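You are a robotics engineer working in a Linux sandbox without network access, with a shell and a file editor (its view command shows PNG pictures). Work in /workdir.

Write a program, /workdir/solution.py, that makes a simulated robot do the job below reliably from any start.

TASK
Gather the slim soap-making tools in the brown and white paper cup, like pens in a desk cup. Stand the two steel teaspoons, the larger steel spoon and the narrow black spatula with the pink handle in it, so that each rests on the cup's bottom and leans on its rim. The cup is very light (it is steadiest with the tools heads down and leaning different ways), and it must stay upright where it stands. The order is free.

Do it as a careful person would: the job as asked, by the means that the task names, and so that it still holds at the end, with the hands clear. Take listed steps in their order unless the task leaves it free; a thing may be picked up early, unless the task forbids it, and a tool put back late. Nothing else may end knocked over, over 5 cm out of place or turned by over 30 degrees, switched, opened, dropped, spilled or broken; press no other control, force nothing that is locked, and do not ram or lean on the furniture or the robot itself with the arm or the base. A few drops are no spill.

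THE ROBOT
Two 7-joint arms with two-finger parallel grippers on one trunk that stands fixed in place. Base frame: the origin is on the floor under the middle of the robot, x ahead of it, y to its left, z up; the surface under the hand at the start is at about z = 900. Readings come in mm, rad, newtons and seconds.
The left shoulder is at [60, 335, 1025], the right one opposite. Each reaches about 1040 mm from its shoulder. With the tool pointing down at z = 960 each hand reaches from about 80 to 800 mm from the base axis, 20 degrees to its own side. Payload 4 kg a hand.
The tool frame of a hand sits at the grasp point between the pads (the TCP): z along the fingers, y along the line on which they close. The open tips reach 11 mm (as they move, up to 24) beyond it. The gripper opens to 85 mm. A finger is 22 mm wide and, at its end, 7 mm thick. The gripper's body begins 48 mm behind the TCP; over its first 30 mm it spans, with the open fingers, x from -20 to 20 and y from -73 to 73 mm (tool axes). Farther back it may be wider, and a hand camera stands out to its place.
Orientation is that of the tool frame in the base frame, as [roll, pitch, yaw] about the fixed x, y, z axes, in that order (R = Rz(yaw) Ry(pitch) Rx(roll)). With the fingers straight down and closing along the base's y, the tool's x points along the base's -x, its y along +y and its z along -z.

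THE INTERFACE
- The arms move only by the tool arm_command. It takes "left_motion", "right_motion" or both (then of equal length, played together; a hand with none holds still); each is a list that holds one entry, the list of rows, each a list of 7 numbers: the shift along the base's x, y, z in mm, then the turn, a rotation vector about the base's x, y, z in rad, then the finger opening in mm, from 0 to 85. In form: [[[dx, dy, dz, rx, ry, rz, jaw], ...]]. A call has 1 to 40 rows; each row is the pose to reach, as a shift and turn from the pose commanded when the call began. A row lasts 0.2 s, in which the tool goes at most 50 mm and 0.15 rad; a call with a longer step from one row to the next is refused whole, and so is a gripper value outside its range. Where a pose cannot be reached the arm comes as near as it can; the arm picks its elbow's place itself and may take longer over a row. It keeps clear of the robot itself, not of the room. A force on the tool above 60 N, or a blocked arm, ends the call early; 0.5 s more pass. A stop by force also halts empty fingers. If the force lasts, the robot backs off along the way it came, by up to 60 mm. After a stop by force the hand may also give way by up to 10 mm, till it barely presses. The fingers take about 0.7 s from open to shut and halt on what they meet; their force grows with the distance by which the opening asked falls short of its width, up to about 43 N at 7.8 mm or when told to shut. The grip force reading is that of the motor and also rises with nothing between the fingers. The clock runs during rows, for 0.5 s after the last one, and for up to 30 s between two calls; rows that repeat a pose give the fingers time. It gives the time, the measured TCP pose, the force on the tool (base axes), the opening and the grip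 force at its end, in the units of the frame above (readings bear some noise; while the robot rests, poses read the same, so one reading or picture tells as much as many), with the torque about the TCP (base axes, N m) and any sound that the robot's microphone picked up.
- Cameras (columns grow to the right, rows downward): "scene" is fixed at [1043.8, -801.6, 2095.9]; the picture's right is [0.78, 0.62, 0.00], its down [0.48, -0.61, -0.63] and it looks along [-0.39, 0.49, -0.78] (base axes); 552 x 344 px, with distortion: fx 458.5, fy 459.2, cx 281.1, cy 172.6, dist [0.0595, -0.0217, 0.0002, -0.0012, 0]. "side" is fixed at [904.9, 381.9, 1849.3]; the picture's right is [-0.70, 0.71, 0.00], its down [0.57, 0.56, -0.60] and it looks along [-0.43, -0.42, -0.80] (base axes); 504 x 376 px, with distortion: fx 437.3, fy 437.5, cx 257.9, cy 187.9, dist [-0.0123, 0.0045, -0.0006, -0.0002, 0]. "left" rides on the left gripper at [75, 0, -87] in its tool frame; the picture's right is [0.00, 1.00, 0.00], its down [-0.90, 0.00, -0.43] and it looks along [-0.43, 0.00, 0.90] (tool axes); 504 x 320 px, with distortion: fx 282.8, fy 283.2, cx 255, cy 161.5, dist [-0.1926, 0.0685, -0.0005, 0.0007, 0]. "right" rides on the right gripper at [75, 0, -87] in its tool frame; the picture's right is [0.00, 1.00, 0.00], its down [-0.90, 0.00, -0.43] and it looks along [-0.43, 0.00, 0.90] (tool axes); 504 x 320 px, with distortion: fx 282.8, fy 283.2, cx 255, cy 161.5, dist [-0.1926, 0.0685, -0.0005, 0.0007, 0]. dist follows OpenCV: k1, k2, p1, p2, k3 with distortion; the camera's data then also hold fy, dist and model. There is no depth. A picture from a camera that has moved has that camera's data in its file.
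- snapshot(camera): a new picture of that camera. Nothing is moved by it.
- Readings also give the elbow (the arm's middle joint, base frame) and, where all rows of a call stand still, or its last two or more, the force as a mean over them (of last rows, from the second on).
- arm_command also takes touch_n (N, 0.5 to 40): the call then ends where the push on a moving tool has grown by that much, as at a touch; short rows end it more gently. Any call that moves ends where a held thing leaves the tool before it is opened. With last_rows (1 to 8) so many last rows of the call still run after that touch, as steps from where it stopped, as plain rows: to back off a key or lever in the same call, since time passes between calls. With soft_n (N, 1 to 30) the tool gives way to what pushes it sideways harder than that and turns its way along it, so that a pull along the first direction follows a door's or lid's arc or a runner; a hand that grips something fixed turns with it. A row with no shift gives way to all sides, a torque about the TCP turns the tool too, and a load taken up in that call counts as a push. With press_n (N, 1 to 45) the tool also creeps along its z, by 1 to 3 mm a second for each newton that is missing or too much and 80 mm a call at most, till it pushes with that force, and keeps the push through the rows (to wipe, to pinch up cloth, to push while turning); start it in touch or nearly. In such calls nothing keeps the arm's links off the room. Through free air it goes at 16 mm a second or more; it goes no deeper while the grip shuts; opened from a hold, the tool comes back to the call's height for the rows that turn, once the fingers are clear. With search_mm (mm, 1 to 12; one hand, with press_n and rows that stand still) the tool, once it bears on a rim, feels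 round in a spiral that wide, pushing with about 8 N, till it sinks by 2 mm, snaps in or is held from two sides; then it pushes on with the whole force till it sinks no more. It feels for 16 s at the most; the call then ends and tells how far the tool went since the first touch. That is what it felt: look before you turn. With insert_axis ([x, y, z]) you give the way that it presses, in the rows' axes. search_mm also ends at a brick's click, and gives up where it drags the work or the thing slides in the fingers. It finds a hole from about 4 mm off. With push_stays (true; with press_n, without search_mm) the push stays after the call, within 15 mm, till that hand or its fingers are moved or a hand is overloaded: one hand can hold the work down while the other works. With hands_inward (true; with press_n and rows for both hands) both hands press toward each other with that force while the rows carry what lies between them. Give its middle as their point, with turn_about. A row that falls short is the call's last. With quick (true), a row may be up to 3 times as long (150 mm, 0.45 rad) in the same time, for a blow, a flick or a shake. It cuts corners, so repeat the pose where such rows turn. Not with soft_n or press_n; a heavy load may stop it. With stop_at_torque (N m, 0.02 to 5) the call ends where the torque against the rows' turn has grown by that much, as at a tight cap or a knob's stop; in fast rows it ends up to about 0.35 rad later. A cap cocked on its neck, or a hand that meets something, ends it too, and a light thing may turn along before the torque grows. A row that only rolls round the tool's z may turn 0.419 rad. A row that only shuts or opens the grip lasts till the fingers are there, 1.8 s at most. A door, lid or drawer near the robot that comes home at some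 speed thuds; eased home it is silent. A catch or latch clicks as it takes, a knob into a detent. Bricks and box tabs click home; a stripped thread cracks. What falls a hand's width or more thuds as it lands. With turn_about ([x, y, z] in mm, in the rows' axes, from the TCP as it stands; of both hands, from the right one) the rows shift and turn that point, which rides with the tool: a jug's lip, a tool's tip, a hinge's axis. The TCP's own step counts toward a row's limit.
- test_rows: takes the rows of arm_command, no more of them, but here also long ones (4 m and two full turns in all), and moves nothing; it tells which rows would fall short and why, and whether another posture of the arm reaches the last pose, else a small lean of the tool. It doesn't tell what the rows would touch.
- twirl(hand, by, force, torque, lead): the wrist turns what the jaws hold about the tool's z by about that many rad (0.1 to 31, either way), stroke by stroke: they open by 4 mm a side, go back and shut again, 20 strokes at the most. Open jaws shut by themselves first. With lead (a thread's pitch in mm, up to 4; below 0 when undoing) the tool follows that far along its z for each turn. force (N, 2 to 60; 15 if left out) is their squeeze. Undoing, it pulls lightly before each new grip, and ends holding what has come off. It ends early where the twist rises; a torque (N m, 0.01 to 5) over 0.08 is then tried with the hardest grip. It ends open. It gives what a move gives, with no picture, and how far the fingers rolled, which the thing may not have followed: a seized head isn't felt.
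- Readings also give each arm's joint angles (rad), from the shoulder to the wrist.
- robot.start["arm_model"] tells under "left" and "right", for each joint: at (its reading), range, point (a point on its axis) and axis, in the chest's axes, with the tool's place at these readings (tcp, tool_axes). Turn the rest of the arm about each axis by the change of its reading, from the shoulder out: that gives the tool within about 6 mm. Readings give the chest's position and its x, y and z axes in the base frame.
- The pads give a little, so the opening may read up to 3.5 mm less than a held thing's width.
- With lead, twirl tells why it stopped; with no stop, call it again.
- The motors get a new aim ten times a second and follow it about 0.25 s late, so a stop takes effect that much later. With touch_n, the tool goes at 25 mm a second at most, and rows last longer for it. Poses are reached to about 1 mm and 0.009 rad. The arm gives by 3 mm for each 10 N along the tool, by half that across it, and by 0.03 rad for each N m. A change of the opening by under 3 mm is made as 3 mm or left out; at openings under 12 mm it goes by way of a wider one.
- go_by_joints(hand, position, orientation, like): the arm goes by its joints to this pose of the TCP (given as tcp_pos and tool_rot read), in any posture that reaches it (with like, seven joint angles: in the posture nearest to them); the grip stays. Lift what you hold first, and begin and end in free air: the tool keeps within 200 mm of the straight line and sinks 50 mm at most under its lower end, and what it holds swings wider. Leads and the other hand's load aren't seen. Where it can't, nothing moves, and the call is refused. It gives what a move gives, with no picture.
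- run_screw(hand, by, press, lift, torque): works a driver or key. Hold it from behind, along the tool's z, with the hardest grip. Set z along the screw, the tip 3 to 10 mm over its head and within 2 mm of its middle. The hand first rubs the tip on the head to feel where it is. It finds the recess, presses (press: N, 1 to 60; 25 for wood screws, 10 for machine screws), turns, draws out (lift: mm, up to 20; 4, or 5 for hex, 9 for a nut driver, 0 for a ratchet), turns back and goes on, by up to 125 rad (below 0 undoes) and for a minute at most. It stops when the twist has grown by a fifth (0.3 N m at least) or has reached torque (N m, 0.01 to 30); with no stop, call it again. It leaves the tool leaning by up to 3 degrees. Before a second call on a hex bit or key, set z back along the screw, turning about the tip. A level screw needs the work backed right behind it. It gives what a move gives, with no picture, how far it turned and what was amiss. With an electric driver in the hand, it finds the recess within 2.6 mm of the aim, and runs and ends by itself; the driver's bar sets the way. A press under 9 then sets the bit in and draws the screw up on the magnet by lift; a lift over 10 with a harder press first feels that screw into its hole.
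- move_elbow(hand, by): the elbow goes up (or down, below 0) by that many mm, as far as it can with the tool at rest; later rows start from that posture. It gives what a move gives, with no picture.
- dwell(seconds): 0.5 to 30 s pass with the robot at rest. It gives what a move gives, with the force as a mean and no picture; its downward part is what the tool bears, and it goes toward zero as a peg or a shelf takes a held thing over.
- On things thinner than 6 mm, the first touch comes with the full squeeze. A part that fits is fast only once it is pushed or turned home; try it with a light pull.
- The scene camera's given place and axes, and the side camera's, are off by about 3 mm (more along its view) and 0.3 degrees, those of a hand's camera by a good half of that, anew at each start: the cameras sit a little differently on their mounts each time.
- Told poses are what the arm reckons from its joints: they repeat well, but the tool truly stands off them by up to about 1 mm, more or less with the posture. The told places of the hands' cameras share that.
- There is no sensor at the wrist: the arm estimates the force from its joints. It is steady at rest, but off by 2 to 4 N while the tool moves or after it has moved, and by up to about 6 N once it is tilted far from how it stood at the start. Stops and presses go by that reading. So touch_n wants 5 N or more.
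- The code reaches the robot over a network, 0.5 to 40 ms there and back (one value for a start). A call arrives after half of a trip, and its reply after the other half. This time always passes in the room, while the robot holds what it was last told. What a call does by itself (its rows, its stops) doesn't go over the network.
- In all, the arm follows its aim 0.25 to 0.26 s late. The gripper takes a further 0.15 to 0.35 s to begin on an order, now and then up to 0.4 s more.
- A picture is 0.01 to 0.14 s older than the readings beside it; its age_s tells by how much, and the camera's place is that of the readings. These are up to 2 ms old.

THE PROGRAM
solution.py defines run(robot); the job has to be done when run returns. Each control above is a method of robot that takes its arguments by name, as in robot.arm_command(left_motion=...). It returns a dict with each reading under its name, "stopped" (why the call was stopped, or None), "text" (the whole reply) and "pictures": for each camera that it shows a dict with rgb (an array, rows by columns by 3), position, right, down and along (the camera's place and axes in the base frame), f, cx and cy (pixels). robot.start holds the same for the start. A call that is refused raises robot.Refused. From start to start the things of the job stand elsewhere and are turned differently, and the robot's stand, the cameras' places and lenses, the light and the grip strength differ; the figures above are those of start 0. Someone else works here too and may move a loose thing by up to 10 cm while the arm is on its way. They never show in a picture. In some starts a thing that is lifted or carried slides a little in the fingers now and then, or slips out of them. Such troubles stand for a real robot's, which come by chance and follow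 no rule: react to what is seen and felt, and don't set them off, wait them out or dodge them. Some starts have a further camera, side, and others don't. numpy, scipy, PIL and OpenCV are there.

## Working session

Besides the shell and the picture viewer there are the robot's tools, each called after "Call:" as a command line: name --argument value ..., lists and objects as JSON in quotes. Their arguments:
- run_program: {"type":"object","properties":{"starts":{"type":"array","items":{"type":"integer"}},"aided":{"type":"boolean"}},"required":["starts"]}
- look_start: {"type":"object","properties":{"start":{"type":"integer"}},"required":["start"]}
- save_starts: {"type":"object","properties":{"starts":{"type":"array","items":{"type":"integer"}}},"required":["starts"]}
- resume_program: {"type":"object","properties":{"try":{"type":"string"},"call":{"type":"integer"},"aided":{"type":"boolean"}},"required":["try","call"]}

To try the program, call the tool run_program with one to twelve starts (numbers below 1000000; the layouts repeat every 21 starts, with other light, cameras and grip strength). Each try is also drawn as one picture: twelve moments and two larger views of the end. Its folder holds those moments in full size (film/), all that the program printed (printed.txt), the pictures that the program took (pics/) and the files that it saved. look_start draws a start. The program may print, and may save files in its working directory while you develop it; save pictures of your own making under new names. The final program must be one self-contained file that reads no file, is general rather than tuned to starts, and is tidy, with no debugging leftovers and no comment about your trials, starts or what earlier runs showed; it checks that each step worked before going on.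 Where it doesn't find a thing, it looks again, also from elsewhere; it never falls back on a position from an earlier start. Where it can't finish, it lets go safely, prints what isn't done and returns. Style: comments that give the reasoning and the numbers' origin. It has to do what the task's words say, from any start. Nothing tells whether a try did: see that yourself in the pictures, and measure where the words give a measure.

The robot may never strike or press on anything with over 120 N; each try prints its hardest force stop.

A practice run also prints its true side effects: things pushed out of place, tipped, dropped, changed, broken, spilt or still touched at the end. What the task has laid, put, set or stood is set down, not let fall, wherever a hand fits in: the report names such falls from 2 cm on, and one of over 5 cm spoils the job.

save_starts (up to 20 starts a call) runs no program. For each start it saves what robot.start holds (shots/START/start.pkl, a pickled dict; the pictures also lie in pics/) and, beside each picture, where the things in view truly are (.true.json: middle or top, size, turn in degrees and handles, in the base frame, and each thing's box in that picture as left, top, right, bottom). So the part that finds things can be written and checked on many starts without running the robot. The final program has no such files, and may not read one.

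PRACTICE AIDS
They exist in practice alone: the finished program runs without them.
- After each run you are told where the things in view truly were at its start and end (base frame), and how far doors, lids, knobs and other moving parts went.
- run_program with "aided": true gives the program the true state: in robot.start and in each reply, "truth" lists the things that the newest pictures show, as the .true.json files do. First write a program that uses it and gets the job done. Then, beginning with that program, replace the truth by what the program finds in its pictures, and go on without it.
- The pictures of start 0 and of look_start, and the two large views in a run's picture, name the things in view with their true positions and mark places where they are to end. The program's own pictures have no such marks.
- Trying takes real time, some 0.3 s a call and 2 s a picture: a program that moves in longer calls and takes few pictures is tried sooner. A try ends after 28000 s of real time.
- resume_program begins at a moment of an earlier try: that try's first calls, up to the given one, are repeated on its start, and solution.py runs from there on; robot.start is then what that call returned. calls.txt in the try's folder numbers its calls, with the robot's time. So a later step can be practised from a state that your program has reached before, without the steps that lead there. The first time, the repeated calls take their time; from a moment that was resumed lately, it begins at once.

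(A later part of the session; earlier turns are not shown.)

```bash
cd /workdir/dev; cat c_arm.py d_plan.py
```

```text
def spin(axis, angle):
    """Rotation matrices about y or z, for an array of angles in rad."""
    i, j, k = (2, 0, 1) if axis == 'y' else (0, 1, 2)
    R = np.zeros(np.shape(angle) + (3, 3))
    R[..., i, i] = R[..., j, j] = np.cos(angle)
    R[..., j, i], R[..., i, j], R[..., k, k] = np.sin(angle), -np.sin(angle), 1
    return R


def between(a, b, shares):
    """Poses on the straight way from a to b."""
    shares = np.asarray(shares, float)[:, None]
    swing = Rot.from_matrix(b[:3, :3] @ a[:3, :3].T).as_rotvec()
    return pose(a[:3, 3] + shares * (b - a)[:3, 3], Rot.from_rotvec(shares * swing).as_matrix() @ a[:3, :3])


def apart(a, b):
    """Distance (mm) and angle (rad) between two poses."""
    return np.linalg.norm((b - a)[:3, 3]), Rot.from_matrix(b[:3, :3] @ a[:3, :3].T).magnitude()


def chain(waypoints, mm, rad):
    """Poses in steps of at most so many mm and rad along the waypoints, without the first."""
    legs = []
    for a, b in zip(waypoints, waypoints[1:]):
        n = int(max(np.divide(apart(a, b), (mm, rad)))) + 1
        legs.append(between(a, b, np.arange(1, n + 1) / n))
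    return np.concatenate(legs)


def pointing(azimuth, tilt):
    """Fingers tilted from straight down toward an azimuth, with the camera on that side."""
    return turn('z', np.asarray(azimuth, float)) @ turn('y', -np.asarray(tilt, float)) @ turn('x', np.array(180.0))


class Linkage:
    """The arm as ball, hinge and ball."""

    SWIVELS = np.radians(np.arange(-60, 61, 12.0))

    def __init__(self, start, side):
        model = start['arm_model'][side]
        points = np.array(model['point'] + [model['tcp']]) @ np.array(start['chest axes']) + start['chest position']
        self.shoulder = points[1]
        limbs = np.diff(points[1::2], axis=0)
        self.upper, self.fore, self.hand = np.linalg.norm(limbs, axis=1)
        self.sense = np.ones(7)
        self.sense[::2] = np.sign((np.vstack([-UP, limbs]) * (np.array(model['axis'])[::2] @ start['chest axes'])).sum(1))
        self.low, self.high = np.array(model['range'], float).T
        self.low[3] = 0.25

    def forward(self, q):
        upper = spin('z', -q[..., 0]) @ spin('y', q[..., 1])
        fore = upper @ spin('z', q[..., 2]) @ spin('y', q[..., 3])
        R = fore @ spin('z', q[..., 4]) @ spin('y', q[..., 5]) @ spin('z', q[..., 6] + np.pi)
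        return pose(self.shoulder + self.upper * upper[..., 2] + self.fore * fore[..., 2] + self.hand * R[..., 2], R)

    def elbow(self, q):
        return self.shoulder + self.upper * (spin('z', -q[..., 0]) @ spin('y', q[..., 1]))[..., 2]

    def postures(self, T):
        """Joint angles and their strain for each elbow place and both wrist bends: [..., posture, joint]."""
        T = T[..., None, :, :]
        line = T[..., :3, 3] - self.hand * T[..., :3, 2] - self.shoulder
        span = np.linalg.norm(line, axis=-1, keepdims=True)
        line = line / span
        left = unit(np.cross(UP, line))
        out = np.cos(self.SWIVELS)[:, None] * np.cross(line, left) + np.sin(self.SWIVELS)[:, None] * left
        cos = ((self.upper ** 2 + span ** 2 - self.fore ** 2) / (2 * self.upper * span)).clip(-1, 1)
        upper, hinge = cos * line + np.sqrt(1 - cos ** 2) * out, np.cross(out, line)
        q4 = np.arccos(((span[..., 0] ** 2 - self.upper ** 2 - self.fore ** 2) / (2 * self.upper * self.fore)).clip(-1, 1))
        ahead = np.where((upper[..., :2] * line[..., :2]).sum(-1) < 0, -1, 1)
        q1, q2 = -np.arctan2(ahead * upper[..., 1], ahead * upper[..., 0]), ahead * np.arccos(upper[..., 2].clip(-1, 1))
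        R = spin('z', -q1) @ spin('y', q2)
        q3 = np.arctan2(-(hinge * R[..., 0]).sum(-1), (hinge * R[..., 1]).sum(-1))
        M = np.swapaxes(R @ spin('z', q3) @ spin('y', q4), -1, -2) @ T[..., :3, :3]
        q = np.concatenate([np.stack(np.broadcast_arrays(
            q1, q2, q3, q4, np.arctan2(s * M[..., 1, 2], s * M[..., 0, 2]), s * np.arccos(M[..., 2, 2].clip(-1, 1)),
            np.arctan2(-s * M[..., 2, 1], s * M[..., 2, 0])), -1) for s in (1, -1)], -2)
        room = np.minimum(q - self.low, self.high - q)
        elbow = np.tile(self.shoulder[2] + self.upper * upper[..., 2], 2)
        strain = ((1 - room / 0.45).clip(0) ** 2).sum(-1) * 2 + (1 - np.abs(q[..., 5]) / 0.4).clip(0) ** 2 * 2 \
            + 0.5 * np.tile(self.SWIVELS, 2) ** 2 + 0.3 * (np.abs(q[..., 4]) - 1.6).clip(0)
        return q, np.where((room.min(-1) > 0.08) & (elbow > TABLE + 270), strain, np.inf)

    def follow(self, path):
        """Like postures, for paths [..., step]: the angles at each step, and the worst strain of keeping to one posture."""
        q, strain = self.postures(path)
        jump = np.abs(np.diff(q[..., 4:], axis=-3)).max((-1, -3), initial=0)
        return q, np.where(jump < 1.2, strain.max(-2), np.inf)


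class Setback(Exception):
    """A step did not work; the job looks again and goes on."""


class Slip(Setback):
    """The held tool has left the fingers."""


class Arm:
    """One arm with its gripper and camera."""

    def __init__(self, robot, side):
        self.robot, self.side = robot, side
        self.other = None
        self.linkage = Linkage(robot.start, side)
        self.note(robot.start)
        self.mount = fit_mount(robot.start['pictures'][side], self.pose, self.opening)
        self.jaw = 85.0
        self.tool = None
        self.first_grasp = self.grasp = self.rest = None
        self.first_opening = 0.0

    def note(self, reply):
        self.pose = pose(reply[self.side + '_tcp_pos'], Rot.from_euler('xyz', reply[self.side + '_tool_rot']).as_matrix())
        self.joints = np.array(reply[self.side + '_joint angles']) * self.linkage.sense
        self.opening = reply[self.side + '_opening']

    def digest(self, reply):
        """Take in the readings of both arms and check their holds; tells why the call was stopped, if it was."""
        stopped = reply.get('stopped') or ''
        if 'left the tool' in stopped:
            reply = self.robot.dwell(seconds=1)
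        for arm in (self, self.other):
            arm.note(reply)
        for arm in (self, self.other):
            arm.check_hold()
        return stopped

    def rows(self, poses):
        swings = Rot.from_matrix(poses[:, :3, :3] @ self.pose[:3, :3].T).as_rotvec()
        rows = np.c_[poses[:, :3, 3] - self.pose[:3, 3], swings, np.full(len(poses), self.jaw)]
        return {self.side + '_motion': [rows.tolist()]}

    def reaches(self, *waypoints):
        """Whether the robot itself finds the straight ways through these poses in reach."""
        reply = self.robot.test_rows(**self.rows(chain([self.pose, *waypoints], 150, 0.5)))
        return 'fall short' not in reply['text']

    def glide(self, *waypoints, step=35, touch=False):
        """Move in straight lines, so many mm a row. With touch, a contact ends it, and True tells so."""
        poses = chain([self.pose, *waypoints], step, 0.11)
        for first in range(0, len(poses), 40):
            guard = {'touch_n': 6} if touch else {}
            stopped = self.digest(self.robot.arm_command(**self.rows(poses[first:first + 40]), **guard))
            if stopped and touch:
                return True
            if stopped:
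                raise Setback(f'the {self.side} arm was stopped: {stopped}')
        mm, rad = apart(self.pose, waypoints[-1])
        short = mm > 5 or rad > 0.04
        if short and not touch:
            raise Setback(f'the {self.side} arm fell short of a pose')
        return short

    def swing(self, target, joints):
        """Move by the joints to a pose, in the posture nearest to the given one."""
        try:
            reply = self.robot.go_by_joints(hand=self.side, position=target[:3, 3].tolist(),
                                            orientation=Rot.from_matrix(target[:3, :3]).as_euler('xyz').tolist(),
                                            like=(joints * self.linkage.sense).tolist())
        except self.robot.Refused:
            return self.glide(*self.linkage.forward(np.linspace(self.joints, joints, 10)[1:-1]), target)
        stopped = self.digest(reply)
        if stopped:
            raise Setback(f'the {self.side} arm was stopped: {stopped}')

    def grip(self, jaw, rows=2):
        self.jaw = float(jaw)
        self.digest(self.robot.arm_command(**self.rows(np.array([self.pose] * rows))))

    def take(self, tool, grasp, rest):
        """Note a hold: the hand's pose in the tool's frame, and how the tool would lie if this hand laid it down."""
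        self.tool, tool.seen = tool, False
        self.first_grasp = self.grasp = grasp
        self.rest, self.first_opening = rest, self.opening

    def on_edge(self):
        """Whether the flat handle has turned on edge in the fingers."""
        return self.opening < 0.62 * self.first_opening

    def check_hold(self):
        """Empty fingers close to 0 mm. A handle that has turned on edge is still held, at 2.7 mm (spoons)."""
        tool = self.tool
        if tool and self.opening < 0.8:
            tool.spot, self.tool = np.r_[self.tool_pose()[:2, 3], 0], None
            raise Slip(f'the {tool.shape.name} slipped out of the fingers')

    def tool_pose(self):
        return self.pose @ np.linalg.inv(self.grasp)

    def view(self, *hiding):
        """A new picture, in which the fingers of this and the given arms are masked."""
        picture = self.robot.snapshot(camera=self.side)['pictures'][self.side]
        return View(picture, self.pose, self.mount, [(arm.pose, arm.opening) for arm in (self, *hiding)])

    def refit(self, view, play):
        self.grasp = fit_held(view, self.tool.shape, self.pose, self.first_grasp, play)

    def body(self, hands):
        """Points of the hand and of what it holds, at the given poses of the hand."""
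        points = hand_points(self.opening)
        if self.tool:
            points = np.vstack([points, apply(np.linalg.inv(self.grasp), self.tool.shape.outline[::4])])
        return apply(hands, points)

    def distance(self, points, hand=None):
        """The least distance of each set of points from this arm and what it holds, now or with the hand at a pose."""
        hand, g = self.pose if hand is None else hand, self.opening / 2
        rods = [((0, -g - 3, 10), (0, g + 3, 10), 16), ((0, -g - 10, -20), (0, g + 10, -20), 22), ((0, -48, -55), (0, 48, -55), 27),
                ((0, 0, -90), (0, 0, -self.linkage.hand), 48), ((82, 0, -100), (60, 0, -150), 32)]
        rods = [(*apply(hand, np.array([a, b], float)), radius) for a, b, radius in rods]
        elbow = self.linkage.elbow(self.joints)
        rods += [(rods[3][1], elbow, 52), (elbow, self.linkage.shoulder, 55)]
        if self.tool:
            rods += self.tool.shape.rods(hand @ np.linalg.inv(self.grasp))
        return np.min([rod_distance(points, *rod) for rod in rods], 0).min(-1)


class Tool:
    """One of the four tools: where it lies, or how it stands in the cup."""

    def __init__(self, shape):
        self.shape = shape
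        self.spot = None
        self.rest = shape.rests[0]
        self.seen = False
        self.lost = False
        self.stands = None

    def rods(self):
        return self.shape.rods(flat(self.spot)) if self.stands is None else self.shape.rods(self.stands)[:1]


class Scene:
    """The cup, the tools and the footprints of everything else on the table."""

    STEP = 5
    TALLEST = 180

    def __init__(self):
        self.tools = [Tool(shape) for shape in (TEASPOON, TEASPOON, SPOON, SPATULA)]
        self.cup = None
        self.grid = table_grid(self.STEP)
        self.gap = np.zeros(self.grid.shape[:2])
        self.edge = 0.0
        self.doubt = 0.0
        self.dice = np.random.default_rng(0)

    def whim(self, *shape):
        """Random costs that grow with each setback, so that a plan that failed is not simply made again."""
        return self.doubt * self.dice.random(shape)

    def lying(self):
        return [tool for tool in self.tools if tool.seen and tool.stands is None]

    def move_cup(self, place):
        for tool in self.tools:
            if tool.stands is not None:
                tool.stands = moved(tool.stands, np.r_[place - self.cup, 0])
        self.cup = place

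    def map_clutter(self, views):
        foot, layers = np.r_[self.cup, TABLE], []
        for view in views:
            beyond = view.pos + (foot + CUP_HEIGHT * UP - view.pos) / (1 - CUP_HEIGHT / (view.pos[2] - TABLE))
            layer = np.array([view.at(image, self.grid) for image in (shade(view), view.colour)])
            layers.append(np.where(rod_distance(self.grid, foot, beyond, 62) > 0, layer, np.nan))
        from_cup = np.linalg.norm(self.grid - foot, axis=-1)
        dark, coloured = np.ma.median(np.ma.masked_invalid(layers), axis=0).filled(np.nan) > 0.12
        unseen = np.isnan(layers).all((0, 1)) & (from_cup > 160)
        taken = dark | ndimage.binary_opening(coloured, np.ones((9, 9))) | unseen
        middle = np.abs(self.grid[0, :, 1]) < 350
        front = np.argmax(ndimage.minimum_filter1d(1 - taken[:, middle].mean(1), 9, origin=-4) > 0.6)
        self.edge = self.grid[front, 0, 0]
        taken[:front + 2] = False
        taken &= from_cup > 80
        for tool in self.lying():
            for rod in tool.rods():
                taken &= rod_distance(self.grid, *rod) > 16
        taken = ndimage.binary_opening(ndimage.binary_closing(taken, iterations=2), iterations=3)
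        taken = ndimage.binary_fill_holes(taken)
        self.gap = self.STEP * (ndimage.distance_transform_edt(~taken) - ndimage.distance_transform_edt(taken))

    def gap_under(self, points):
        cells = np.rint((points - self.grid[0, 0]) / self.STEP).astype(int)
        return self.gap[cells[..., 0].clip(0, self.gap.shape[0] - 1), cells[..., 1].clip(0, self.gap.shape[1] - 1)]

    def from_clutter(self, points):
        return np.maximum(self.gap_under(points), points[..., 2] - TABLE - self.TALLEST).min(-1)

    def fall_risk(self, hands, grasp):
        """For a tool that would slip here: 0 over bare table, 1 over the table's edge, other things or the cup."""
        middle = (hands @ np.linalg.inv(grasp))[..., :3, 3]
        room = [middle[..., 0] - self.edge, self.gap_under(middle) + 40, np.linalg.norm(middle[..., :2] - self.cup, axis=-1)]
        return (1 - np.min(room, 0) / 100).clip(0, 2)

    def from_things(self, points, but=None):
        room = np.full(points.shape[:-1], np.inf)
        if self.cup is not None:
            room = np.maximum(np.linalg.norm(points[..., :2] - self.cup, axis=-1) - 45, points[..., 2] - TABLE - CUP_HEIGHT)
        for tool in self.tools:
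            if tool is not but and (tool.seen or tool.stands is not None):
                for rod in tool.rods():
                    room = np.minimum(room, rod_distance(points, *rod))
        return room.min(-1)

    def clearance(self, points, but=None):
        return np.minimum(self.from_clutter(points), self.from_things(points, but))


def crowding(clearance, wanted):
    """Cost of a clearance under the wanted one: about 1 at two thirds of it, 9 at none."""
    return (3 * (1 - clearance / wanted)).clip(0) ** 2


def cheapest(arm, paths, costs):
    """Of paths [n, step] with their costs, the best one: (cost, index, joint angles at its first pose)."""
    q, strain = arm.linkage.follow(paths)
    total = strain + costs[:, None] + 0.02 * np.abs(q[:, 0] - arm.joints).sum(-1)
    i, k = np.unravel_index(total.argmin(), total.shape)
    return total[i, k], i, q[i, 0, k]


def looking(target, R, distance, aim=(0, 0)):
    """The pose, turned as R, from which the hand's camera has the target so far off, at an aim right of and under its axis."""
    return pose(target - R @ (CAMERA_PLACE + distance * unit(np.array([*aim, 1]) @ CAMERA_AXES)), R)


def table_grasp(shape, tilt, camera):
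    """The hand's pose over a lying tool, with the pads at its balance point, tilted toward its head and with the camera on that side (1)."""
    R = pointing(0, tilt) if camera > 0 else pointing(180, -tilt)
    corner = -11 * R[:, 0] * np.sign(R[2, 0])
    along = shape.balance - 11 * np.sign(tilt) * max(1 - abs(tilt) / 45, 0)
    return pose(np.array([along, 0, PAD_CLEAR]) - 24 * R[:, 2] - corner, R)


def face_grasp(shape, angle, side):
    """The hand's pose in a tool's frame, with the pads on the faces of the handle's end and the fingers at an angle to it."""
    fingers = heading(side * angle)
    return shape.hold @ pose((shape.over - 24) * fingers, np.c_[heading(side * (angle + 90)), side * UP, fingers])


def pick_paths(arm, hands, ease, pull):
    """Hover, two poses to look from, and each of the grasps; the hover is eased toward a tilt that suits the arm."""
    outward = unit((hands[:, :3, 3] - arm.linkage.shoulder) * [1, 1, 0])
    swing = np.cross(hands[:, :3, 2], unit(0.5 * outward - UP)) * ease
    hover = pose(hands[:, :3, 3] + (120 + 60 * ease) * UP - pull * outward, Rot.from_rotvec(swing).as_matrix() @ hands[:, :3, :3])
    aside = -hands[:, :3, 1] * np.sign((hands[:, :3, 1] * outward).sum(1, keepdims=True) + 1e-9)
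    return np.stack([hover, moved(hands, 65 * UP + 55 * aside), moved(hands, 45 * UP), hands], 1)


def pick_crowding(scene, tool, paths, grasp):
    hands = np.concatenate([paths, (paths[:, :1] + paths[:, 2:3]) / 2], 1)
    points = apply(hands, hand_points(PICK_JAW))
    load = apply(hands[:, [0, 4]] @ np.linalg.inv(grasp), tool.shape.outline[::6])
    return crowding(scene.from_clutter(points).min(1), 45) + 2 * crowding(scene.from_things(points, tool).min(1), 25) \
        + 0.5 * crowding(scene.clearance(load, tool).min(1), 20) + scene.fall_risk(paths[:, 0], grasp)


def plan_pick(scene, arm, tool, grasp, spot):
    """The best way down to a grasp of the tool at a spot: (cost, path, joint angles at the hover)."""
    kinds = [(ease, pull) for ease in (0, 0.4, 0.8) for pull in (0, 70, -70)]
    paths = np.concatenate([pick_paths(arm, flat([spot]) @ grasp, *kind) for kind in kinds])
    costs = pick_crowding(scene, tool, paths, grasp) + [0.3 * ease + abs(pull) / 300 for ease, pull in kinds] + scene.whim(len(kinds))
    cost, i, q = cheapest(arm, paths, costs)
    return cost, paths[i], q


def best_pick(scene, arm, tool):
    """The arm's best way to take a lying tool: (cost, grasp)."""
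    options = []
    for camera in (1, -1):
        for tilt in camera * np.array([-12, 1, 15, 30, 42, 54]):
            grasp = table_grasp(tool.shape, tilt, camera)
            options.append((plan_pick(scene, arm, tool, grasp, tool.spot)[0] + abs(tilt) / 40 + 0.2 * (camera > 0), grasp))
    return min(options, key=lambda option: option[0])


def frame(a, b):
    a = unit(a)
    b = unit(b - a * (a @ b))
    return np.c_[a, b, np.cross(a, b)]


class Slot:
    """A tool's place in the cup: where its tip stands, and the azimuths to which it leans and to which its back faces."""

    def __init__(self, shape, foot, lean, back, gap):
        self.shape, self.foot, self.lean, self.back, self.gap = shape, np.array([*foot, 0.0]), lean, back, gap

    def turned(self, by, mirror):
        foot = turn('z', np.array(by)) @ (self.foot * [1, mirror, 0])
        return Slot(self.shape, foot[:2], by + mirror * self.lean, by + mirror * self.back, self.gap)

    def placed(self, cup, R, lift):
        tip = self.shape.across(np.array([self.shape.tip]), 0)[0]
        lowest = ((self.shape.outline - tip) @ R.T)[:, 2].min()
        return pose(np.r_[cup, TABLE + CUP_FLOOR + lift - lowest] + self.foot - R @ tip, R)

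    def leaning(self, cup, gap=0.0, lift=0.0):
        """The tool with its tip so far over the floor and its handle so far from the rim."""
        shape, twist = self.shape, np.radians(self.lean - self.back)
        rise = heading(self.lean) * (41.5 - gap - abs(np.sin(twist)) * shape.half[2]) + (111 - CUP_FLOOR) * UP - self.foot
        tip, touch = shape.across(np.array([shape.tip, shape.tip - np.linalg.norm(rise)]), 0)
        touch[2] -= 2 * np.cos(twist)
        return self.placed(cup, frame(rise, heading(self.back)) @ frame(touch - tip, -UP).T, lift)

    def way_in(self, cup):
        """The tool's poses on the way in: it hangs upright beside the cup, over it and at the floor, and then it leans."""
        bottom = self.placed(cup, frame(-UP, heading(self.back)) @ frame(np.eye(3)[0], -UP).T, 2.0)
        along = heading(self.back + 90)
        beside = -110 * along * np.sign(along[0])
        return np.array([moved(bottom, 150 * UP + beside), moved(bottom, 130 * UP), bottom, self.leaning(cup, self.gap, 2.0)])


LAYOUT = [[Slot(TEASPOON, (8.7, -13.8), -50, -46, 9)],
          [Slot(TEASPOON, (-6.3, -7.5), -92, -84, 9)],
          [Slot(SPOON, (0, 9), 73, 82, 4)],
          [Slot(SPATULA, (7, 1.5), 168, 84, 4), Slot(SPATULA, (-8.5, 1.9), -8, 84, 4)]]


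def plan_entries(scene, arm, slots, grasps):
    """For each grasp, the best way into one of the slots: (cost, slot, joint angles beside the cup)."""
    ways, points, plans = np.array([slot.way_in(scene.cup) for slot in slots]), hand_points(15), []
    for grasp in grasps:
        body = apply(ways @ grasp, points)
        costs = crowding(scene.from_clutter(body).min(1), 40) + crowding(body[..., 2].min((1, 2)) - TABLE, 50) \
            + crowding(scene.from_things(body[:, :, points[:, 2] < -30]).min(1), 25)
        cost, i, q = cheapest(arm, ways @ grasp, costs + scene.whim(len(slots)))
        plans.append((cost, slots[i], q))
    return plans


def plan_holds(scene, arm, slots):
    """(cost, grasp) of the holds with which the arm can stand a tool in one of the slots, the best first."""
    kinds = [(angle, side) for angle in (45, 55, 65, 75, 85) for side in (1, -1)]
    grasps = [face_grasp(slots[0].shape, *kind) for kind in kinds]
    costs = [plan[0] + abs(angle - 55) / 60 for plan, (angle, _) in zip(plan_entries(scene, arm, slots, grasps), kinds)]
    return [(costs[i], grasps[i]) for i in np.argsort(costs) if np.isfinite(costs[i])]


def hold_cost(scene, arm, slots):
    """The best hold's cost. A tool's top faces the hand that gives it, so a slot that has it face the other way costs more."""
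    facing = np.sign(heading(slots[0].back)[1]) == np.sign(arm.linkage.shoulder[1])
    return min([cost for cost, _ in plan_holds(scene, arm, slots)], default=np.inf) + 0.6 * (not facing)


def plan_layout(scene, arms):
    """The slots turned and mirrored so that the arms reach them best."""
    picks = {(tool, arm): min(best_pick(scene, arm, tool)[0], REGRASP_COST) for tool in scene.lying() for arm in arms}

    def cost(layout):
        total = 0
        for slots in layout:
            holds = {arm: min(hold_cost(scene, arm.other, slots), 100) for arm in arms}
            total += min(holds[arm] + np.mean([picks.get((tool, arm), 0) for tool in scene.tools if tool.shape is slots[0].shape])
                         for arm in arms)
        return total

    return min(([[slot.turned(by, mirror) for slot in slots] for slots in LAYOUT]
                for by in np.arange(-30, 31, 10.0) for mirror in (1, -1)), key=cost)


def plan_meeting(scene, giver, slots):
    """Where and how the giver's tool changes hands: (cost, tool's pose, taker's grasp, giver's and taker's joint angles)."""
    taker, tool = giver.other, giver.tool
    places = np.array([(x, y, TABLE + 100) for x in range(400, 761, 60) for y in range(-240, 241, 60)], float)
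    price = 3 * scene.fall_risk(pose(places), np.eye(4)) + crowding(scene.clearance(places[:, None], tool), 150) \
        + np.linalg.norm(places - giver.pose[:3, 3], axis=1) / 800 + np.linalg.norm(places[:, :2] - [500, 0], axis=1) / 500
    kinds = np.array([(i, rise, azimuth, pitch, roll) for i in np.argsort(price)[:5] for rise in (0, 50)
                      for azimuth in range(0, 360, 20) for pitch in (10, 30, 50, 70) for roll in (-30, 0, 30)])
    i, rise, azimuth, pitch, roll = kinds.T
    poses = pose(places[i] + rise[:, None] * UP, turn('z', azimuth) @ turn('y', pitch) @ turn('x', roll + 180 * (giver.rest[2, 2] < 0)))
    costs = price[i] + rise / 120 + (70 - pitch) / 120 + np.abs(roll) / 150 + scene.whim(len(poses))

    def add(arm, grasp, poses, costs):
        """The poses that suit this arm too, with their new costs and its joint angles."""
        hands = poses @ grasp
        q, strain = arm.linkage.follow(np.stack([backed(hands, 60), hands], 1))
        strain = strain + 0.05 * np.abs(q[:, 0] - arm.joints).sum(-1)
        costs = costs + strain.min(1)
        keep = np.flatnonzero(np.isfinite(costs))
        body = apply(hands[keep], hand_points(MEET_JAW))
        costs = costs[keep] + crowding(scene.clearance(body, tool), 40) + crowding(body[..., 2].min(1) - TABLE, 40)
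        return keep, costs, q[keep, 1, strain[keep].argmin(1)]

    keep, costs, giving = add(giver, giver.grasp, poses, costs)
    poses = poses[keep]
    fingers, plans = cKDTree(apply(giver.grasp, hand_points(PICK_JAW, 10))), [(np.inf,) + (None,) * 4]
    for hold, grasp in plan_holds(scene, taker, slots)[:3]:
        room = fingers.query(apply(grasp, hand_points(MEET_JAW, 10)))[0].min()
        keep, totals, taking = add(taker, grasp, poses, costs + hold + 2 * crowding(room, 22))
        wrists = [backed(poses[keep] @ g, arm.linkage.hand)[:, 1, 3] for arm, g in ((giver, giver.grasp), (taker, grasp))]
        totals += crowding((wrists[0] - wrists[1]) * np.sign(giver.linkage.shoulder[1]), 300)
        if len(keep):
            k = totals.argmin()
            plans.append((totals[k], poses[keep[k]], grasp, giving[keep[k]], taking[k]))
    return min(plans, key=lambda plan: plan[0])


def plan_watch(scene, eye, slot):
    """A pose from which the free arm sees the cup and the face of the tool over it: (cost, pose, joint angles)."""
    arm, rim = eye.other, np.r_[scene.cup, TABLE + CUP_HEIGHT]
    kinds = np.array([(off, elevation, far, roll) for off in range(-60, 61, 15) for elevation in (30, 42, 54)
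                      for far in (270, 330, 400) for roll in range(-180, 180, 30)], float)
    off, elevation, far, roll = kinds.T
    facing = slot.back + 180 * (heading(slot.back)[1] * eye.linkage.shoulder[1] > 0)
    R = pointing(facing + off, 90 - elevation + 25.5) @ Rot.from_rotvec(np.radians(roll)[:, None] * CAMERA_AXES[2]).as_matrix()
    poses = pose(rim - R @ CAMERA_PLACE - far[:, None] * (R @ unit(np.array([0, -0.08, 1]) @ CAMERA_AXES)), R)
    body = apply(poses, hand_points(85))
    sight = rim + np.linspace(0.3, 1, 8)[:, None] * (apply(poses, CAMERA_PLACE[None]) - rim)
    costs = (off / 45) ** 2 + np.abs(elevation - 42) / 30 + far / 150 + np.abs(roll) / 600 + scene.whim(len(poses))
    costs += crowding(scene.clearance(body), 50) + crowding(body[..., 2].min(1) - TABLE, 60)
    for hand in slot.way_in(scene.cup) @ arm.grasp:
        costs += crowding(arm.distance(body, hand), 70) + crowding(arm.distance(sight, hand), 35)
    cost, i, q = cheapest(eye, poses[:, None], costs)
    return cost, poses[i], q


def plan_rest(scene, arm):
    """A free spot, in easy reach of both arms, where the arm can lay its tool down: (cost, spot)."""
    tool, grasp = arm.tool, arm.rest @ arm.grasp
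    x, y, azimuth = np.meshgrid(np.arange(380, 760, 50.0), np.arange(-350, 351, 50.0), np.arange(-180, 180, 30.0))
    spots = np.c_[x.ravel(), y.ravel(), azimuth.ravel()]
    outline = apply(flat(spots), tool.shape.outline[::6])
    room = np.minimum(scene.clearance(outline, tool), outline[..., 0].min(1) - scene.edge - 25)
    spots, room = spots[room > 30], room[room > 30]
    if not len(spots):
        return np.inf, None
    paths = pick_paths(arm, flat(spots) @ grasp, 0.4, 0)
    q, strain = arm.linkage.follow(paths)
    total = (strain + 0.05 * np.abs(q[:, 0] - arm.joints).sum(-1)).min(-1) + 0.3 * crowding(room, 90) \
        + np.linalg.norm(spots[:, :2] - [500, 0], axis=1) / 200
    fit = np.isfinite(total)
    total[fit] += pick_crowding(scene, tool, paths[fit], grasp)
    return total.min(), spots[total.argmin()]


def plan_route(scene, arm, goal):
    """A clear way by the joints to a goal posture: (mm of clearance that it lacks, postures from here to there)."""
    def judge(q):
        hands = arm.linkage.forward(q)
        points = arm.body(hands)
        wrist = backed(hands, arm.linkage.hand)[..., None, :3, 3]
        forearm = wrist + np.linspace(0, 1, 5)[:, None] * (arm.linkage.elbow(q)[..., None, :] - wrist)
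        room = np.min([scene.clearance(points, arm.tool), points[..., 2].min(-1) - TABLE - 20,
                       arm.other.distance(points), arm.other.distance(forearm) - 50], 0)
        risk = scene.fall_risk(hands, arm.grasp) if arm.tool else 0 * room
        return hands[..., :3, 3], room.min(-1), risk.max(-1)

    start, shares = arm.joints, np.linspace(0, 1, 12)[:, None]
    _, end_room, end_risk = judge(np.array([start, goal]))
    middle, options = (start + goal) / 2, []
    for spread, n in ((0, 1), (0.15, 40), (0.35, 80), (0.6, 80)):
        vias = (middle + spread * scene.dice.normal(size=(n, 7))).clip(arm.linkage.low + 0.1, arm.linkage.high - 0.1)[:, None]
        places, room, risk = judge(np.concatenate([start + shares * (vias - start), vias + shares * (goal - vias)], 1))
        lack = (min(40, end_room - 3) - room).clip(0) + 50 * (places[..., 0].min(1) < 200)
        fault = lack + 10 * (risk - end_risk - 0.15).clip(0)
        cost = fault + np.linalg.norm(np.diff(places, axis=1), axis=-1).sum(1) / 500 + np.abs(vias[:, 0] - middle).sum(1) / 3
        i = cost.argmin()
        options.append((cost[i], lack[i], [start, vias[i, 0], goal] if spread else [start, goal]))
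        if fault[i] == 0:
            break
    return min(options, key=lambda option: option[0])[1:]
```

```bash
cd /workdir/dev; cat e_job.py z_dev.py
```

```text
class Job:
    def __init__(self, robot):
        self.robot = robot
        self.scene = Scene()
        self.arms = [Arm(robot, side) for side in ('left', 'right')]
        self.arms[0].other, self.arms[1].other = self.arms[::-1]
        self.parked = set()

    # Getting about

    def travel(self, arm, target, joints):
        """Take the arm through free air to a pose and posture, with the other arm out of the way."""
        self.park(arm.other)
        self.route(arm, target, joints)

    def route(self, arm, target, joints):
        self.parked.discard(arm)
        lack, postures = plan_route(self.scene, arm, joints)
        if lack > 10 and arm.reaches(moved(arm.pose, 100 * UP)):
            arm.glide(moved(arm.pose, 100 * UP))
            lack, postures = plan_route(self.scene, arm, joints)
        self.debug('route', arm.side, lack, postures) if lack else None
        legs = [q for a, b in zip(postures, postures[1:]) for q in np.linspace(a, b, int(np.abs(b - a).max() / 1.8) + 2)[1:]]
        for q in legs[:-1]:
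            arm.swing(arm.linkage.forward(q), q)
        arm.swing(target, joints)

    def park(self, arm):
        if arm not in self.parked:
            side = np.sign(arm.linkage.shoulder[1])
            homes = pose([370, 470 * side, 1200], pointing(np.arange(0, 360, 30.0), 0))
            q, strain = arm.linkage.postures(homes)
            i, k = np.unravel_index((strain + 0.3 * np.abs(q - arm.joints).sum(-1)).argmin(), strain.shape)
            self.route(arm, homes[i], q[i, k])
            self.parked.add(arm)

    # Looking

    def look_down(self, place, height):
        """A view of a place on the table, as nearly from above as an arm gets there; none where it doesn't."""
        arm = self.arms[0 if place[1] > 0 else 1]
        target = np.r_[place[:2], TABLE]
        azimuth = bearing(target - arm.linkage.shoulder)
        tilts = np.arange(25, 70, 10)
        poses = np.array([looking(target, pointing(azimuth, tilt), height, (0, -0.1)) for tilt in tilts])
        tight = crowding(self.scene.clearance(arm.body(poses)), 40)
        cost, i, q = cheapest(arm, poses[:, None], np.where(tight < 3, tight + tilts / 30, np.inf))
        if not np.isfinite(cost):
            return []
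        try:
            self.travel(arm, poses[i], q)
        except Setback as why:
            print(why)
        if arm.jaw < 85:
            arm.grip(85)
        return [arm.view()]

    def fixed_views(self):
        return [View(self.robot.snapshot(camera=name)['pictures'][name])
                for name in self.robot.start['pictures'] if name not in ('left', 'right')]

    def spot_tools(self, views, least):
        """Give the tools that are missing the surest finds in these views that no other tool accounts for."""
        scene = self.scene
        for sureness, shape, spot in sorted((find for view in views for find in find_tools(view)), key=lambda find: -find[0]):
            axis = apply(flat(spot), shape.across(np.linspace(shape.end, shape.tip, 12), 0))
            taken = [np.min([rod_distance(axis, *rod) for rod in tool.rods()], 0) < 10 for tool in scene.lying()]
            reach = min(np.linalg.norm(spot[:2] - arm.linkage.shoulder[:2]) for arm in self.arms)
            missing = [tool for tool in scene.tools if tool.shape is shape and not tool.seen and tool.stands is None]
            free = scene.edge == 0 or (scene.gap_under(axis) > 0).mean() > 0.6
            free = free and (scene.cup is None or np.linalg.norm(axis[:, :2] - scene.cup, axis=1).min() > 30)
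            if missing and sureness > least and reach < 1000 and free and all(t.mean() < 0.3 for t in taken):
                missing[0].spot, missing[0].rest, missing[0].seen = spot, shape.rests[0], True
                self.debug('found', shape.name, sureness, spot)

    def survey(self):
        """Look the table over from above, for the cup, the tools and all that stands about."""
        scene, views = self.scene, []
        for shift, height, least in ((0, 430, 1.25), (60, 360, 1.15)):
            for side in (1, -1):
                for x, y in ((450, 400), (650, 420), (850, 400), (860, 130), (650, 120), (450, 130)):
                    views += self.look_down(np.array([x + shift, (y - shift) * side]), height)
            self.park(self.arms[1])
            fixed = self.fixed_views()
            sureness, place = max((find_cup(view) for view in views + fixed), key=lambda find: find[0])
            scene.cup = place if sureness > 0.4 else None
            self.spot_tools(views, least)
            if scene.cup is not None and len(scene.lying()) == 4:
                break
        if scene.cup is None:
            raise Setback('the cup is not to be seen')
        scene.map_clutter(views + fixed)

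    def search(self, tool):
        """Look for a tool that is not where it was, first round that place, then all over the table."""
        last = np.array([550, 0]) if tool.spot is None else tool.spot[:2]
        for shift, height, least in ((0, 400, 1.25), (70, 340, 1.05)):
            places = [np.array([x + shift, y + shift]) for x in (430, 630, 830) for y in (400, 130, -130, -400, -600)]
            for place in [last.clip([420, -600], [900, 550])] + sorted(places, key=lambda place: np.linalg.norm(place - last)):
                self.spot_tools(self.look_down(place, height), least)
                if tool.seen:
                    return

    def watch(self, arm, tool):
        """Update the tool's spot from close by, once two pictures in a row show it at rest."""
        before = None
        for _ in range(25):
            view = arm.view()
            spot, quality = fit_tool(view, tool.shape, tool.rest, tool.spot)
            if quality < 0.38:
                tool.seen = False
                raise Setback(f'the {tool.shape.name} is no longer where it was')
            tool.spot = spot
            points = apply(flat([spot]) @ tool.rest, tool.shape.outline * [1, 0.6, 1])
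            if before and np.nanmean(np.abs(view.at(view.bright, points) - before.at(before.bright, points))) < 0.08:
                break
            before = view
            arm.grip(arm.jaw, 1)
        return view

    def see_cup(self, view):
        """Update the cup's place from a view of its side; only an upright cup fits."""
        place, sureness = fit_cup(view, self.scene.cup)
        if sureness < 0.5:
            place, sureness = fit_cup(view, find_cup(view)[1])
        self.debug('cup', place, sureness)
        if sureness < 0.5:
            sureness, place = max((find_cup(view) for view in self.fixed_views()), key=lambda find: find[0])
            if sureness > 0.4:
                self.scene.move_cup(place)
            raise Setback('the cup does not show where it stood')
        self.scene.move_cup(place)

    # Handling

    def pick(self, arm, tool, grasp):
        """Take the tool off the table and lift it."""
        name = tool.shape.name
        _, (hover, aside, above, planned), q = plan_pick(self.scene, arm, tool, grasp, tool.spot)
        self.travel(arm, hover, q)
        arm.jaw = PICK_JAW
        if not arm.reaches(aside, above, moved(planned, -3 * UP)):
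            raise Setback(f'the {name} is out of reach that way')
        arm.glide(above)
        for _ in range(4):
            view = self.watch(arm, tool)
            mm, rad = apart(flat(tool.spot) @ grasp, planned)
            if mm > 25 or rad > 0.25:
                raise Setback(f'the {name} has moved')
            if len(tool.shape.rests) > 1:
                arm.glide(aside)
                tool.rest, tool.spot = fit_rest([arm.view(), view], tool.shape, tool.spot)
                self.debug('rest', tool)
            hand = flat(tool.spot) @ grasp
            arm.glide(moved(hand, 45 * UP), moved(hand, 20 * UP), moved(hand, 6 * UP), step=14)
            self.watch(arm, tool)
            mm, rad = apart(hand, flat(tool.spot) @ grasp)
            if mm < 5.5 and rad < 0.07:
                break
            arm.glide(moved(hand, 45 * UP))
        else:
            raise Setback(f'the {name} does not keep still')
        hand = flat(tool.spot) @ grasp
        touched = arm.glide(moved(hand, 2 * UP), moved(hand, -7 * UP), step=1.2, touch=True)
        contact = arm.pose[2, 3] - hand[2, 3]
        self.debug('touch', contact, touched)
        if not touched or contact > 2.5:
            raise Setback('the fingers did not come down on the table')
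        hand = moved(hand, (contact + TOUCH_BACK) * UP)
        arm.glide(hand)
        arm.grip(0)
        if not 0.55 < arm.opening / tool.shape.width < 1.4:
            self.debug('missed', arm.opening)
            raise Setback(f'the fingers did not close on the handle of the {name}')
        arm.take(tool, np.linalg.inv(tool.rest) @ grasp, tool.rest)
        self.debug('shut', arm)
        arm.glide(moved(hand, 45 * UP), hover, step=25)

    def lay(self, arm):
        """Lay the held tool on the table where both arms reach it, and rise."""
        tool = arm.tool
        cost, spot = plan_rest(self.scene, arm)
        if not np.isfinite(cost):
            raise Setback(f'there is no room to lay the {tool.shape.name} down')
        _, (hover, _, above, hand), q = plan_pick(self.scene, arm, tool, arm.rest @ arm.grasp, spot)
        self.travel(arm, hover, q)
        hand = moved(hand, (tool.shape.half.max() if arm.on_edge() else 0) * UP)
        arm.glide(above, moved(hand, 20 * UP), step=25)
        if not arm.glide(moved(hand, 6 * UP), step=4, touch=True):
            arm.glide(moved(hand, -3 * UP), step=1.2, touch=True)
        arm.tool, tool.spot, tool.seen = None, spot, True
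        arm.grip(PICK_JAW)
        arm.glide(above, hover, step=25)
        self.debug('laid', spot)

    def hand_over(self, giver, slots):
        """Pass the tool to the other hand, which takes the end of its handle by the faces."""
        taker, tool = giver.other, giver.tool
        shape = tool.shape
        cost, meeting, grasp, giving, taking = plan_meeting(self.scene, giver, slots)
        if not np.isfinite(cost):
            raise Setback(f'the hands cannot meet with the {shape.name}')
        self.debug('meet', cost, meeting, grasp)
        self.travel(giver, meeting @ giver.grasp, giving)
        self.route(taker, backed(meeting @ grasp, 60), taking)
        if giver.on_edge():
            raise Setback(f'the {shape.name} has turned on edge in the fingers')
        self.debug('pre', giver)
        giver.refit(giver.view(taker), FIRST_PLAY)
        self.debug('held', giver)
        hand = giver.tool_pose() @ grasp
        taker.jaw = MEET_JAW
        try:
            taker.glide(backed(hand, 55), backed(hand, 40), hand, step=9)
            taker.grip(0)
            if taker.opening < 0.8:
                raise Setback(f'the fingers missed the handle of the {shape.name}')
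        except Setback:
            taker.grip(MEET_JAW)
            taker.glide(backed(taker.pose, 60), step=15)
            raise
        on_edge = turn('x', -90 * np.sign(grasp[2, 1]))
        taker.take(tool, grasp, pose(shape.half.max() * UP, on_edge))
        giver.tool = None
        giver.grip(PICK_JAW)
        taker.first_opening = taker.opening
        giver.glide(backed(giver.pose, 60), step=15)
        self.debug('taken', taker)
        if taker.opening > shape.thick + 2.5:
            raise Setback(f'the {shape.name} is not held by its faces')

    def stand(self, arm, slots):
        """Carry the held tool to the cup and stand it in a slot, while the other arm looks on."""
        scene, tool, eye = self.scene, arm.tool, arm.other
        for _ in range(3):
            cost, slot, q = plan_entries(scene, arm, slots, [arm.grasp])[0]
            if not np.isfinite(cost):
                raise Setback('the cup is out of reach')
            beside = slot.way_in(scene.cup)[0] @ arm.grasp
            self.travel(arm, beside, q)
            cost, look, q = plan_watch(scene, eye, slot)
            if not np.isfinite(cost):
                raise Setback('the other arm cannot look at the cup')
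            self.debug('watch_from', cost, look, slot)
            self.route(eye, look, q)
            eye.grip(85)
            before, place = eye.view(arm), scene.cup
            self.see_cup(before)
            self.debug('pre', arm)
            arm.refit(before, SECOND_PLAY)
            self.debug('held', arm)
            path = slot.way_in(scene.cup) @ arm.grasp
            if np.linalg.norm(scene.cup - place) < 25 and arm.reaches(*path[1:]) and self.lower(arm, slot):
                break
            self.debug('again')
            scene.doubt += 0.5
        else:
            raise Setback(f'the {tool.shape.name} does not go into the cup')
        upward = -arm.tool_pose()[:3, 0]
        arm.tool, tool.stands = None, slot.leaning(scene.cup)
        arm.grip(tool.shape.thick + 8, 3)
        arm.glide(moved(arm.pose, (tool.shape.hold[0, 3] - tool.shape.end + 28) * upward), step=8)
        arm.glide(backed(arm.pose, 70), step=25)
        after = eye.view(arm)
        self.see_cup(after)
        change = new_handle(before, after, scene.cup, tool)
        self.debug('after', change)
        if change < 0.08:
            stands, tool.stands, tool.spot = tool.stands, None, np.r_[scene.cup, 0]
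            self.search(tool)
            if tool.seen:
                raise Setback(f'the {tool.shape.name} lies beside the cup')
            tool.stands = stands

    def lower(self, arm, slot):
        """Bring the tool over the rim, lower it to the cup's floor and lean it. Where it doesn't get there, rise and tell so."""
        scene, eye = self.scene, arm.other
        arm.glide(slot.way_in(scene.cup)[1] @ arm.grasp, step=25)
        view = eye.view(arm)
        self.see_cup(view)
        self.debug('pre', arm)
        arm.refit(view, SECOND_PLAY)
        self.debug('over', arm)
        _, over, bottom, end = slot.way_in(scene.cup) @ arm.grasp
        if not arm.glide(over, moved(bottom, 10 * UP), step=5, touch=True):
            arm.glide(bottom, step=2, touch=True)
        short = arm.pose[2, 3] - bottom[2, 3]
        self.debug('down', short, arm)
        if short > 8:
            arm.glide(over, step=15)
            return False
        arm.glide(moved(end, max(short, 0) * UP), step=5, touch=True)
        self.debug('leant', arm)
        return True

    def advance(self, slots, dearest):
        """One step toward having a tool in a slot. A tool that only the wrong arm reaches is first laid in the middle."""
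        scene = self.scene
        holds = {arm: hold_cost(scene, arm.other, slots) for arm in self.arms}
        if not np.isfinite(min(holds.values())):
            raise Setback('the cup is out of reach')
        picks = [(*best_pick(scene, arm, tool), arm, tool) for tool in scene.lying() if tool.shape is slots[0].shape for arm in self.arms]
        direct, easiest = min(picks, key=lambda pick: pick[0] + holds[pick[2]]), min(picks, key=lambda pick: pick[0])
        detour = direct[0] + holds[direct[2]] >= easiest[0] + min(holds.values()) + dearest
        cost, grasp, arm, tool = easiest if detour else direct
        self.debug('fill', tool.shape.name, cost, holds[arm], arm.side, grasp, detour)
        if not np.isfinite(cost):
            raise Setback(f'no arm reaches the {tool.shape.name}')
        self.pick(arm, tool, grasp)
        if detour:
            self.lay(arm)
        else:
            self.hand_over(arm, slots)
            self.stand(arm.other, slots)

    def recover(self):
        """After a setback: what is held is laid down, and hands that are low let go and rise."""
        for arm in self.arms:
            if arm.tool:
                self.lay(arm)
            elif arm.pose[2, 3] < TABLE + 100:
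                if arm.jaw < PICK_JAW:
                    arm.grip(PICK_JAW)
                arm.glide(moved(arm.pose, 40 * UP))
                rises = np.concatenate([pick_paths(arm, moved(arm.pose, -60 * UP)[None], ease, pull)[:, 0]
                                        for ease in (0, 0.4, 0.8) for pull in (0, 70)])
                for rise in rises[np.argsort(crowding(self.scene.clearance(arm.body(rises)), 40), kind='stable')]:
                    if arm.reaches(rise):
                        arm.glide(rise)
                        break

    def fill(self, slots):
        """Go on until a tool stands in the slot, or can't be found, or keeps failing."""
        scene, failures, patience = self.scene, 0, REGRASP_COST
        tools = [tool for tool in scene.tools if tool.shape is slots[0].shape and tool.stands is None]
        scene.doubt = 0.0
        for _ in range(20):
            try:
                self.recover()
                for tool in scene.tools:
                    if not tool.seen and not tool.lost and tool.stands is None:
                        self.search(tool)
                        tool.lost = not tool.seen
                if not any(tool.seen for tool in tools):
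                    return
                afresh, failures = failures == 3, failures % 3
                self.advance(slots, -np.inf if afresh else patience)
                patience += REGRASP_COST
            except Slip as why:
                print(why)
                self.debug('setback', why)
            except (Setback, self.robot.Refused) as why:
                print(why)
                self.debug('setback', why)
                failures += 1
                scene.doubt += 0.2
            if any(tool.stands is not None for tool in tools):
                return

    def work(self):
        self.survey()
        self.debug('survey')
        layout = plan_layout(self.scene, self.arms)
        self.debug('layout', np.array([slots[0].back for slots in layout]))
        for slots in layout:
            self.fill(slots)

    def finish(self):
        """Hands empty and clear, and word of what is not done."""
        for _ in range(3):
            try:
                self.recover()
                for arm in self.arms:
                    self.park(arm)
                break
            except (Setback, self.robot.Refused) as why:
                print(why)
                self.scene.doubt += 1
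        if max(find_cup(view)[0] for view in self.fixed_views()) < 0.4:
            print('Not done: the cup is not seen standing upright.')
        for tool in self.scene.tools:
            if tool.stands is None:
                print(f'Not done: a {tool.shape.name} does not stand in the cup.')

    def debug(self, *a):
        pass


def run(robot):
    job = Job(robot)
    try:
        job.work()
    except (Setback, robot.Refused) as why:
        print(why)
    job.finish()


# ---- development hooks ----
import pickle, sys, time, traceback
np.set_printoptions(precision=1, suppress=True, linewidth=220)
_LOG = open('log.txt', 'w'); _SHOTS = []; _TRUTH = {}; _T = [0]; _W0 = time.time()
_NAMES = {'mica spoon': TEASPOON, 'teaspoon': TEASPOON, 'spoon': SPOON, 'silicone spatula': SPATULA}
def _log(*a): print('%6.1f' % _T[0], *[round(float(x), 2) if isinstance(x, (float, np.floating)) else x for x in a], file=_LOG, flush=True)
class _Spy:
    def __init__(s, r): s._r = r; s.start = r.start; s.Refused = r.Refused; s.st = r.start
    def __getattr__(s, n):
        f = getattr(s._r, n)
        def g(**kw):
            try: rep = f(**kw)
            except s._r.Refused as e: _log('REFUSED', n, e); raise
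            if 'time' in rep and n != 'test_rows': _T[0] = rep['time']
            if 'left_tcp_pos' in rep: s.st = rep
            for t in rep.get('truth') or []: _TRUTH[t['name']] = t
            if n == 'snapshot':
                c = kw['camera']; fr = sys._getframe(2)
                _SHOTS.append(dict(tag=fr.f_code.co_name, cam=c, t=_T[0], pic=rep['pictures'][c], truth=rep.get('truth'),
                                   st={k: v for k, v in s.st.items() if k not in ('pictures', 'text', 'truth', 'arm_model')}))
            if n == 'test_rows' and 'fall short' in rep['text']: _log('TEST', rep['text'][:300].replace('\n', ' '))
            if n != 'test_rows' and (rep.get('stopped') or 'short' in rep.get('text', '')): _log('STOP', n, (rep.get('stopped') or rep['text'][max(0, rep['text'].find('short') - 60):]).replace('\n', ' ')[:160])
            return rep
        return g
def _state(job):
    cup = _TRUTH.get('used paper cup')
    if not cup: return ''
    o = f"cup {cup['centre'][:2]} tilt {cup['tilt']}"
    for n in _NAMES:
        t = _TRUTH.get(n)
        if t and np.hypot(*np.subtract(t['centre'], cup['centre'])[:2]) < 75:
            d = np.subtract(t['centre'], [*cup['centre'][:2], 905]); o += f" | {n[:4]} r{np.hypot(*d[:2]):.0f} az{bearing(d):.0f} z{d[2]:.0f} foot{t['foot_top_z'][0]-905:.0f} t{t['tilt']}"
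    return o
def _dbg(job, tag, *a):
    a = list(a); arm = next((x for x in a if isinstance(x, Arm)), None)
    if arm:
        a = [x for x in a if x is not arm]; a += [arm.side, 'open', arm.opening]
        if tag == 'shut': arm.view()
        if tag in ('taken', 'down', 'leant'): arm.other.view()
        if tag == 'pre': job._pre = arm.grasp
        if tag != 'pre': _SHOTS[-1].update(tag=tag, holder=arm.side, grasp=arm.first_grasp, fitted=arm.grasp, shape=arm.tool.shape.name, mounts={x.side: x.mount for x in job.arms}, cup=job.scene.cup)
        if tag == 'pre': a = None
        else:
            for g in ([job._pre] if tag in ('held', 'over') else []) + [arm.grasp]:
                T = arm.pose @ np.linalg.inv(g); c = apply(T, np.array([[0, 0, {TEASPOON: 7, SPOON: 9.2, SPATULA: 4}[arm.tool.shape]]]))[0]
                ts = [_TRUTH[n] for n in _NAMES if _NAMES[n] is arm.tool.shape and n in _TRUTH]
                if ts:
                    t = min(ts, key=lambda t: np.linalg.norm(t['centre'] - c)); a += ['E', T[:3, :3].T @ (t['centre'] - c), 'tilt', t['tilt'] - np.degrees(np.arccos(T[2, 2]))]
    if a is None: return
    if tag == 'cup' and 'used paper cup' in _TRUTH: a += ['err', a[0] - _TRUTH['used paper cup']['centre'][:2]]
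    if tag in ('down', 'leant', 'after'): a += ['@', _state(job)]
    if tag == 'after': _SHOTS[-1].update(tag='after', mounts={x.side: x.mount for x in job.arms}, cup=job.scene.cup, stands=[(t.shape.name, t.stands) for t in job.scene.tools if t.stands is not None])
    if tag == 'rest':
        tool = a[0]; ts = [_TRUTH[n] for n in _NAMES if _NAMES[n] is tool.shape and n in _TRUTH]
        a = ['down' if tool.rest[2, 2] < 0 else 'up', 'true', min(ts, key=lambda t: np.linalg.norm(t['centre'][:2] - tool.spot[:2]))['tilt'] if ts else None]
        _SHOTS[-1].update(tag='rest', shape=tool.shape.name, guess=tool.spot)
    if tag == 'fill': g = a[4]; a[4] = 'tilt %d cam %d' % (round(np.degrees(np.arcsin(g[0, 2]))), np.sign(g[0, 0]))
    if tag == 'meet': T, g = a[1:3]; a[1:] = [T[:3, 3].round(), 'az %d pitch %d phi %d' % (bearing(T[:3, 0]), round(np.degrees(np.arcsin(-T[2, 0]))), round(bearing(g[:3, 2])))]
    if tag == 'watch_from':
        d = apply(a[1], CAMERA_PLACE[None])[0] - np.r_[job.scene.cup, TABLE + CUP_HEIGHT]
        a[1:] = ['off %d elev %d far %d' % (wrap(bearing(-d) - a[2].back), np.degrees(np.arcsin(unit(d)[2])), np.linalg.norm(d))]
    if tag == 'survey':
        sc = job.scene; a += ['cup', sc.cup, 'edge', sc.edge, [(t.shape.name[:3], None if t.spot is None else t.spot.round().tolist()) for t in sc.tools]]
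        pickle.dump(dict(gap=sc.gap, cup=sc.cup, edge=sc.edge, spots=[t.spot for t in sc.tools]), open('scene.pkl', 'wb'))
    _log(tag, *a, '#%d' % (len(_SHOTS) - 1))
Job.debug = _dbg
_fit = fit_tool
def fit_tool(view, shape, rest, spot, spread=5.0):
    r = _fit(view, shape, rest, spot, spread)
    if sys._getframe(1).f_code.co_name == 'watch':
        ts = [np.array([*t['centre'][:2], t['yaw'] + 180 * (shape is SPATULA)]) for n, t in _TRUTH.items() if _NAMES.get(n) is shape]
        e = min((np.r_[turn('z', np.array(-t[2]))[:2, :2] @ (r[0] - t)[:2], wrap(r[0][2] - t[2])] for t in ts), key=lambda e: np.hypot(*e[:2])) if ts else None
        _SHOTS[-1].update(shape=shape.name, guess=spot); _log('  watch', r[0], 'q', r[1], 'err', e, '#%d' % (len(_SHOTS) - 1))
    return r
_run = run
def run(robot):
    spy = _Spy(robot)
    try: _run(spy)
    except Exception: _log(traceback.format_exc()); print(traceback.format_exc()[-600:])
    finally:
        _log('END real %.0f' % (time.time() - _W0), _state(None)); pickle.dump(_SHOTS, open('shots.pkl', 'wb'))
```

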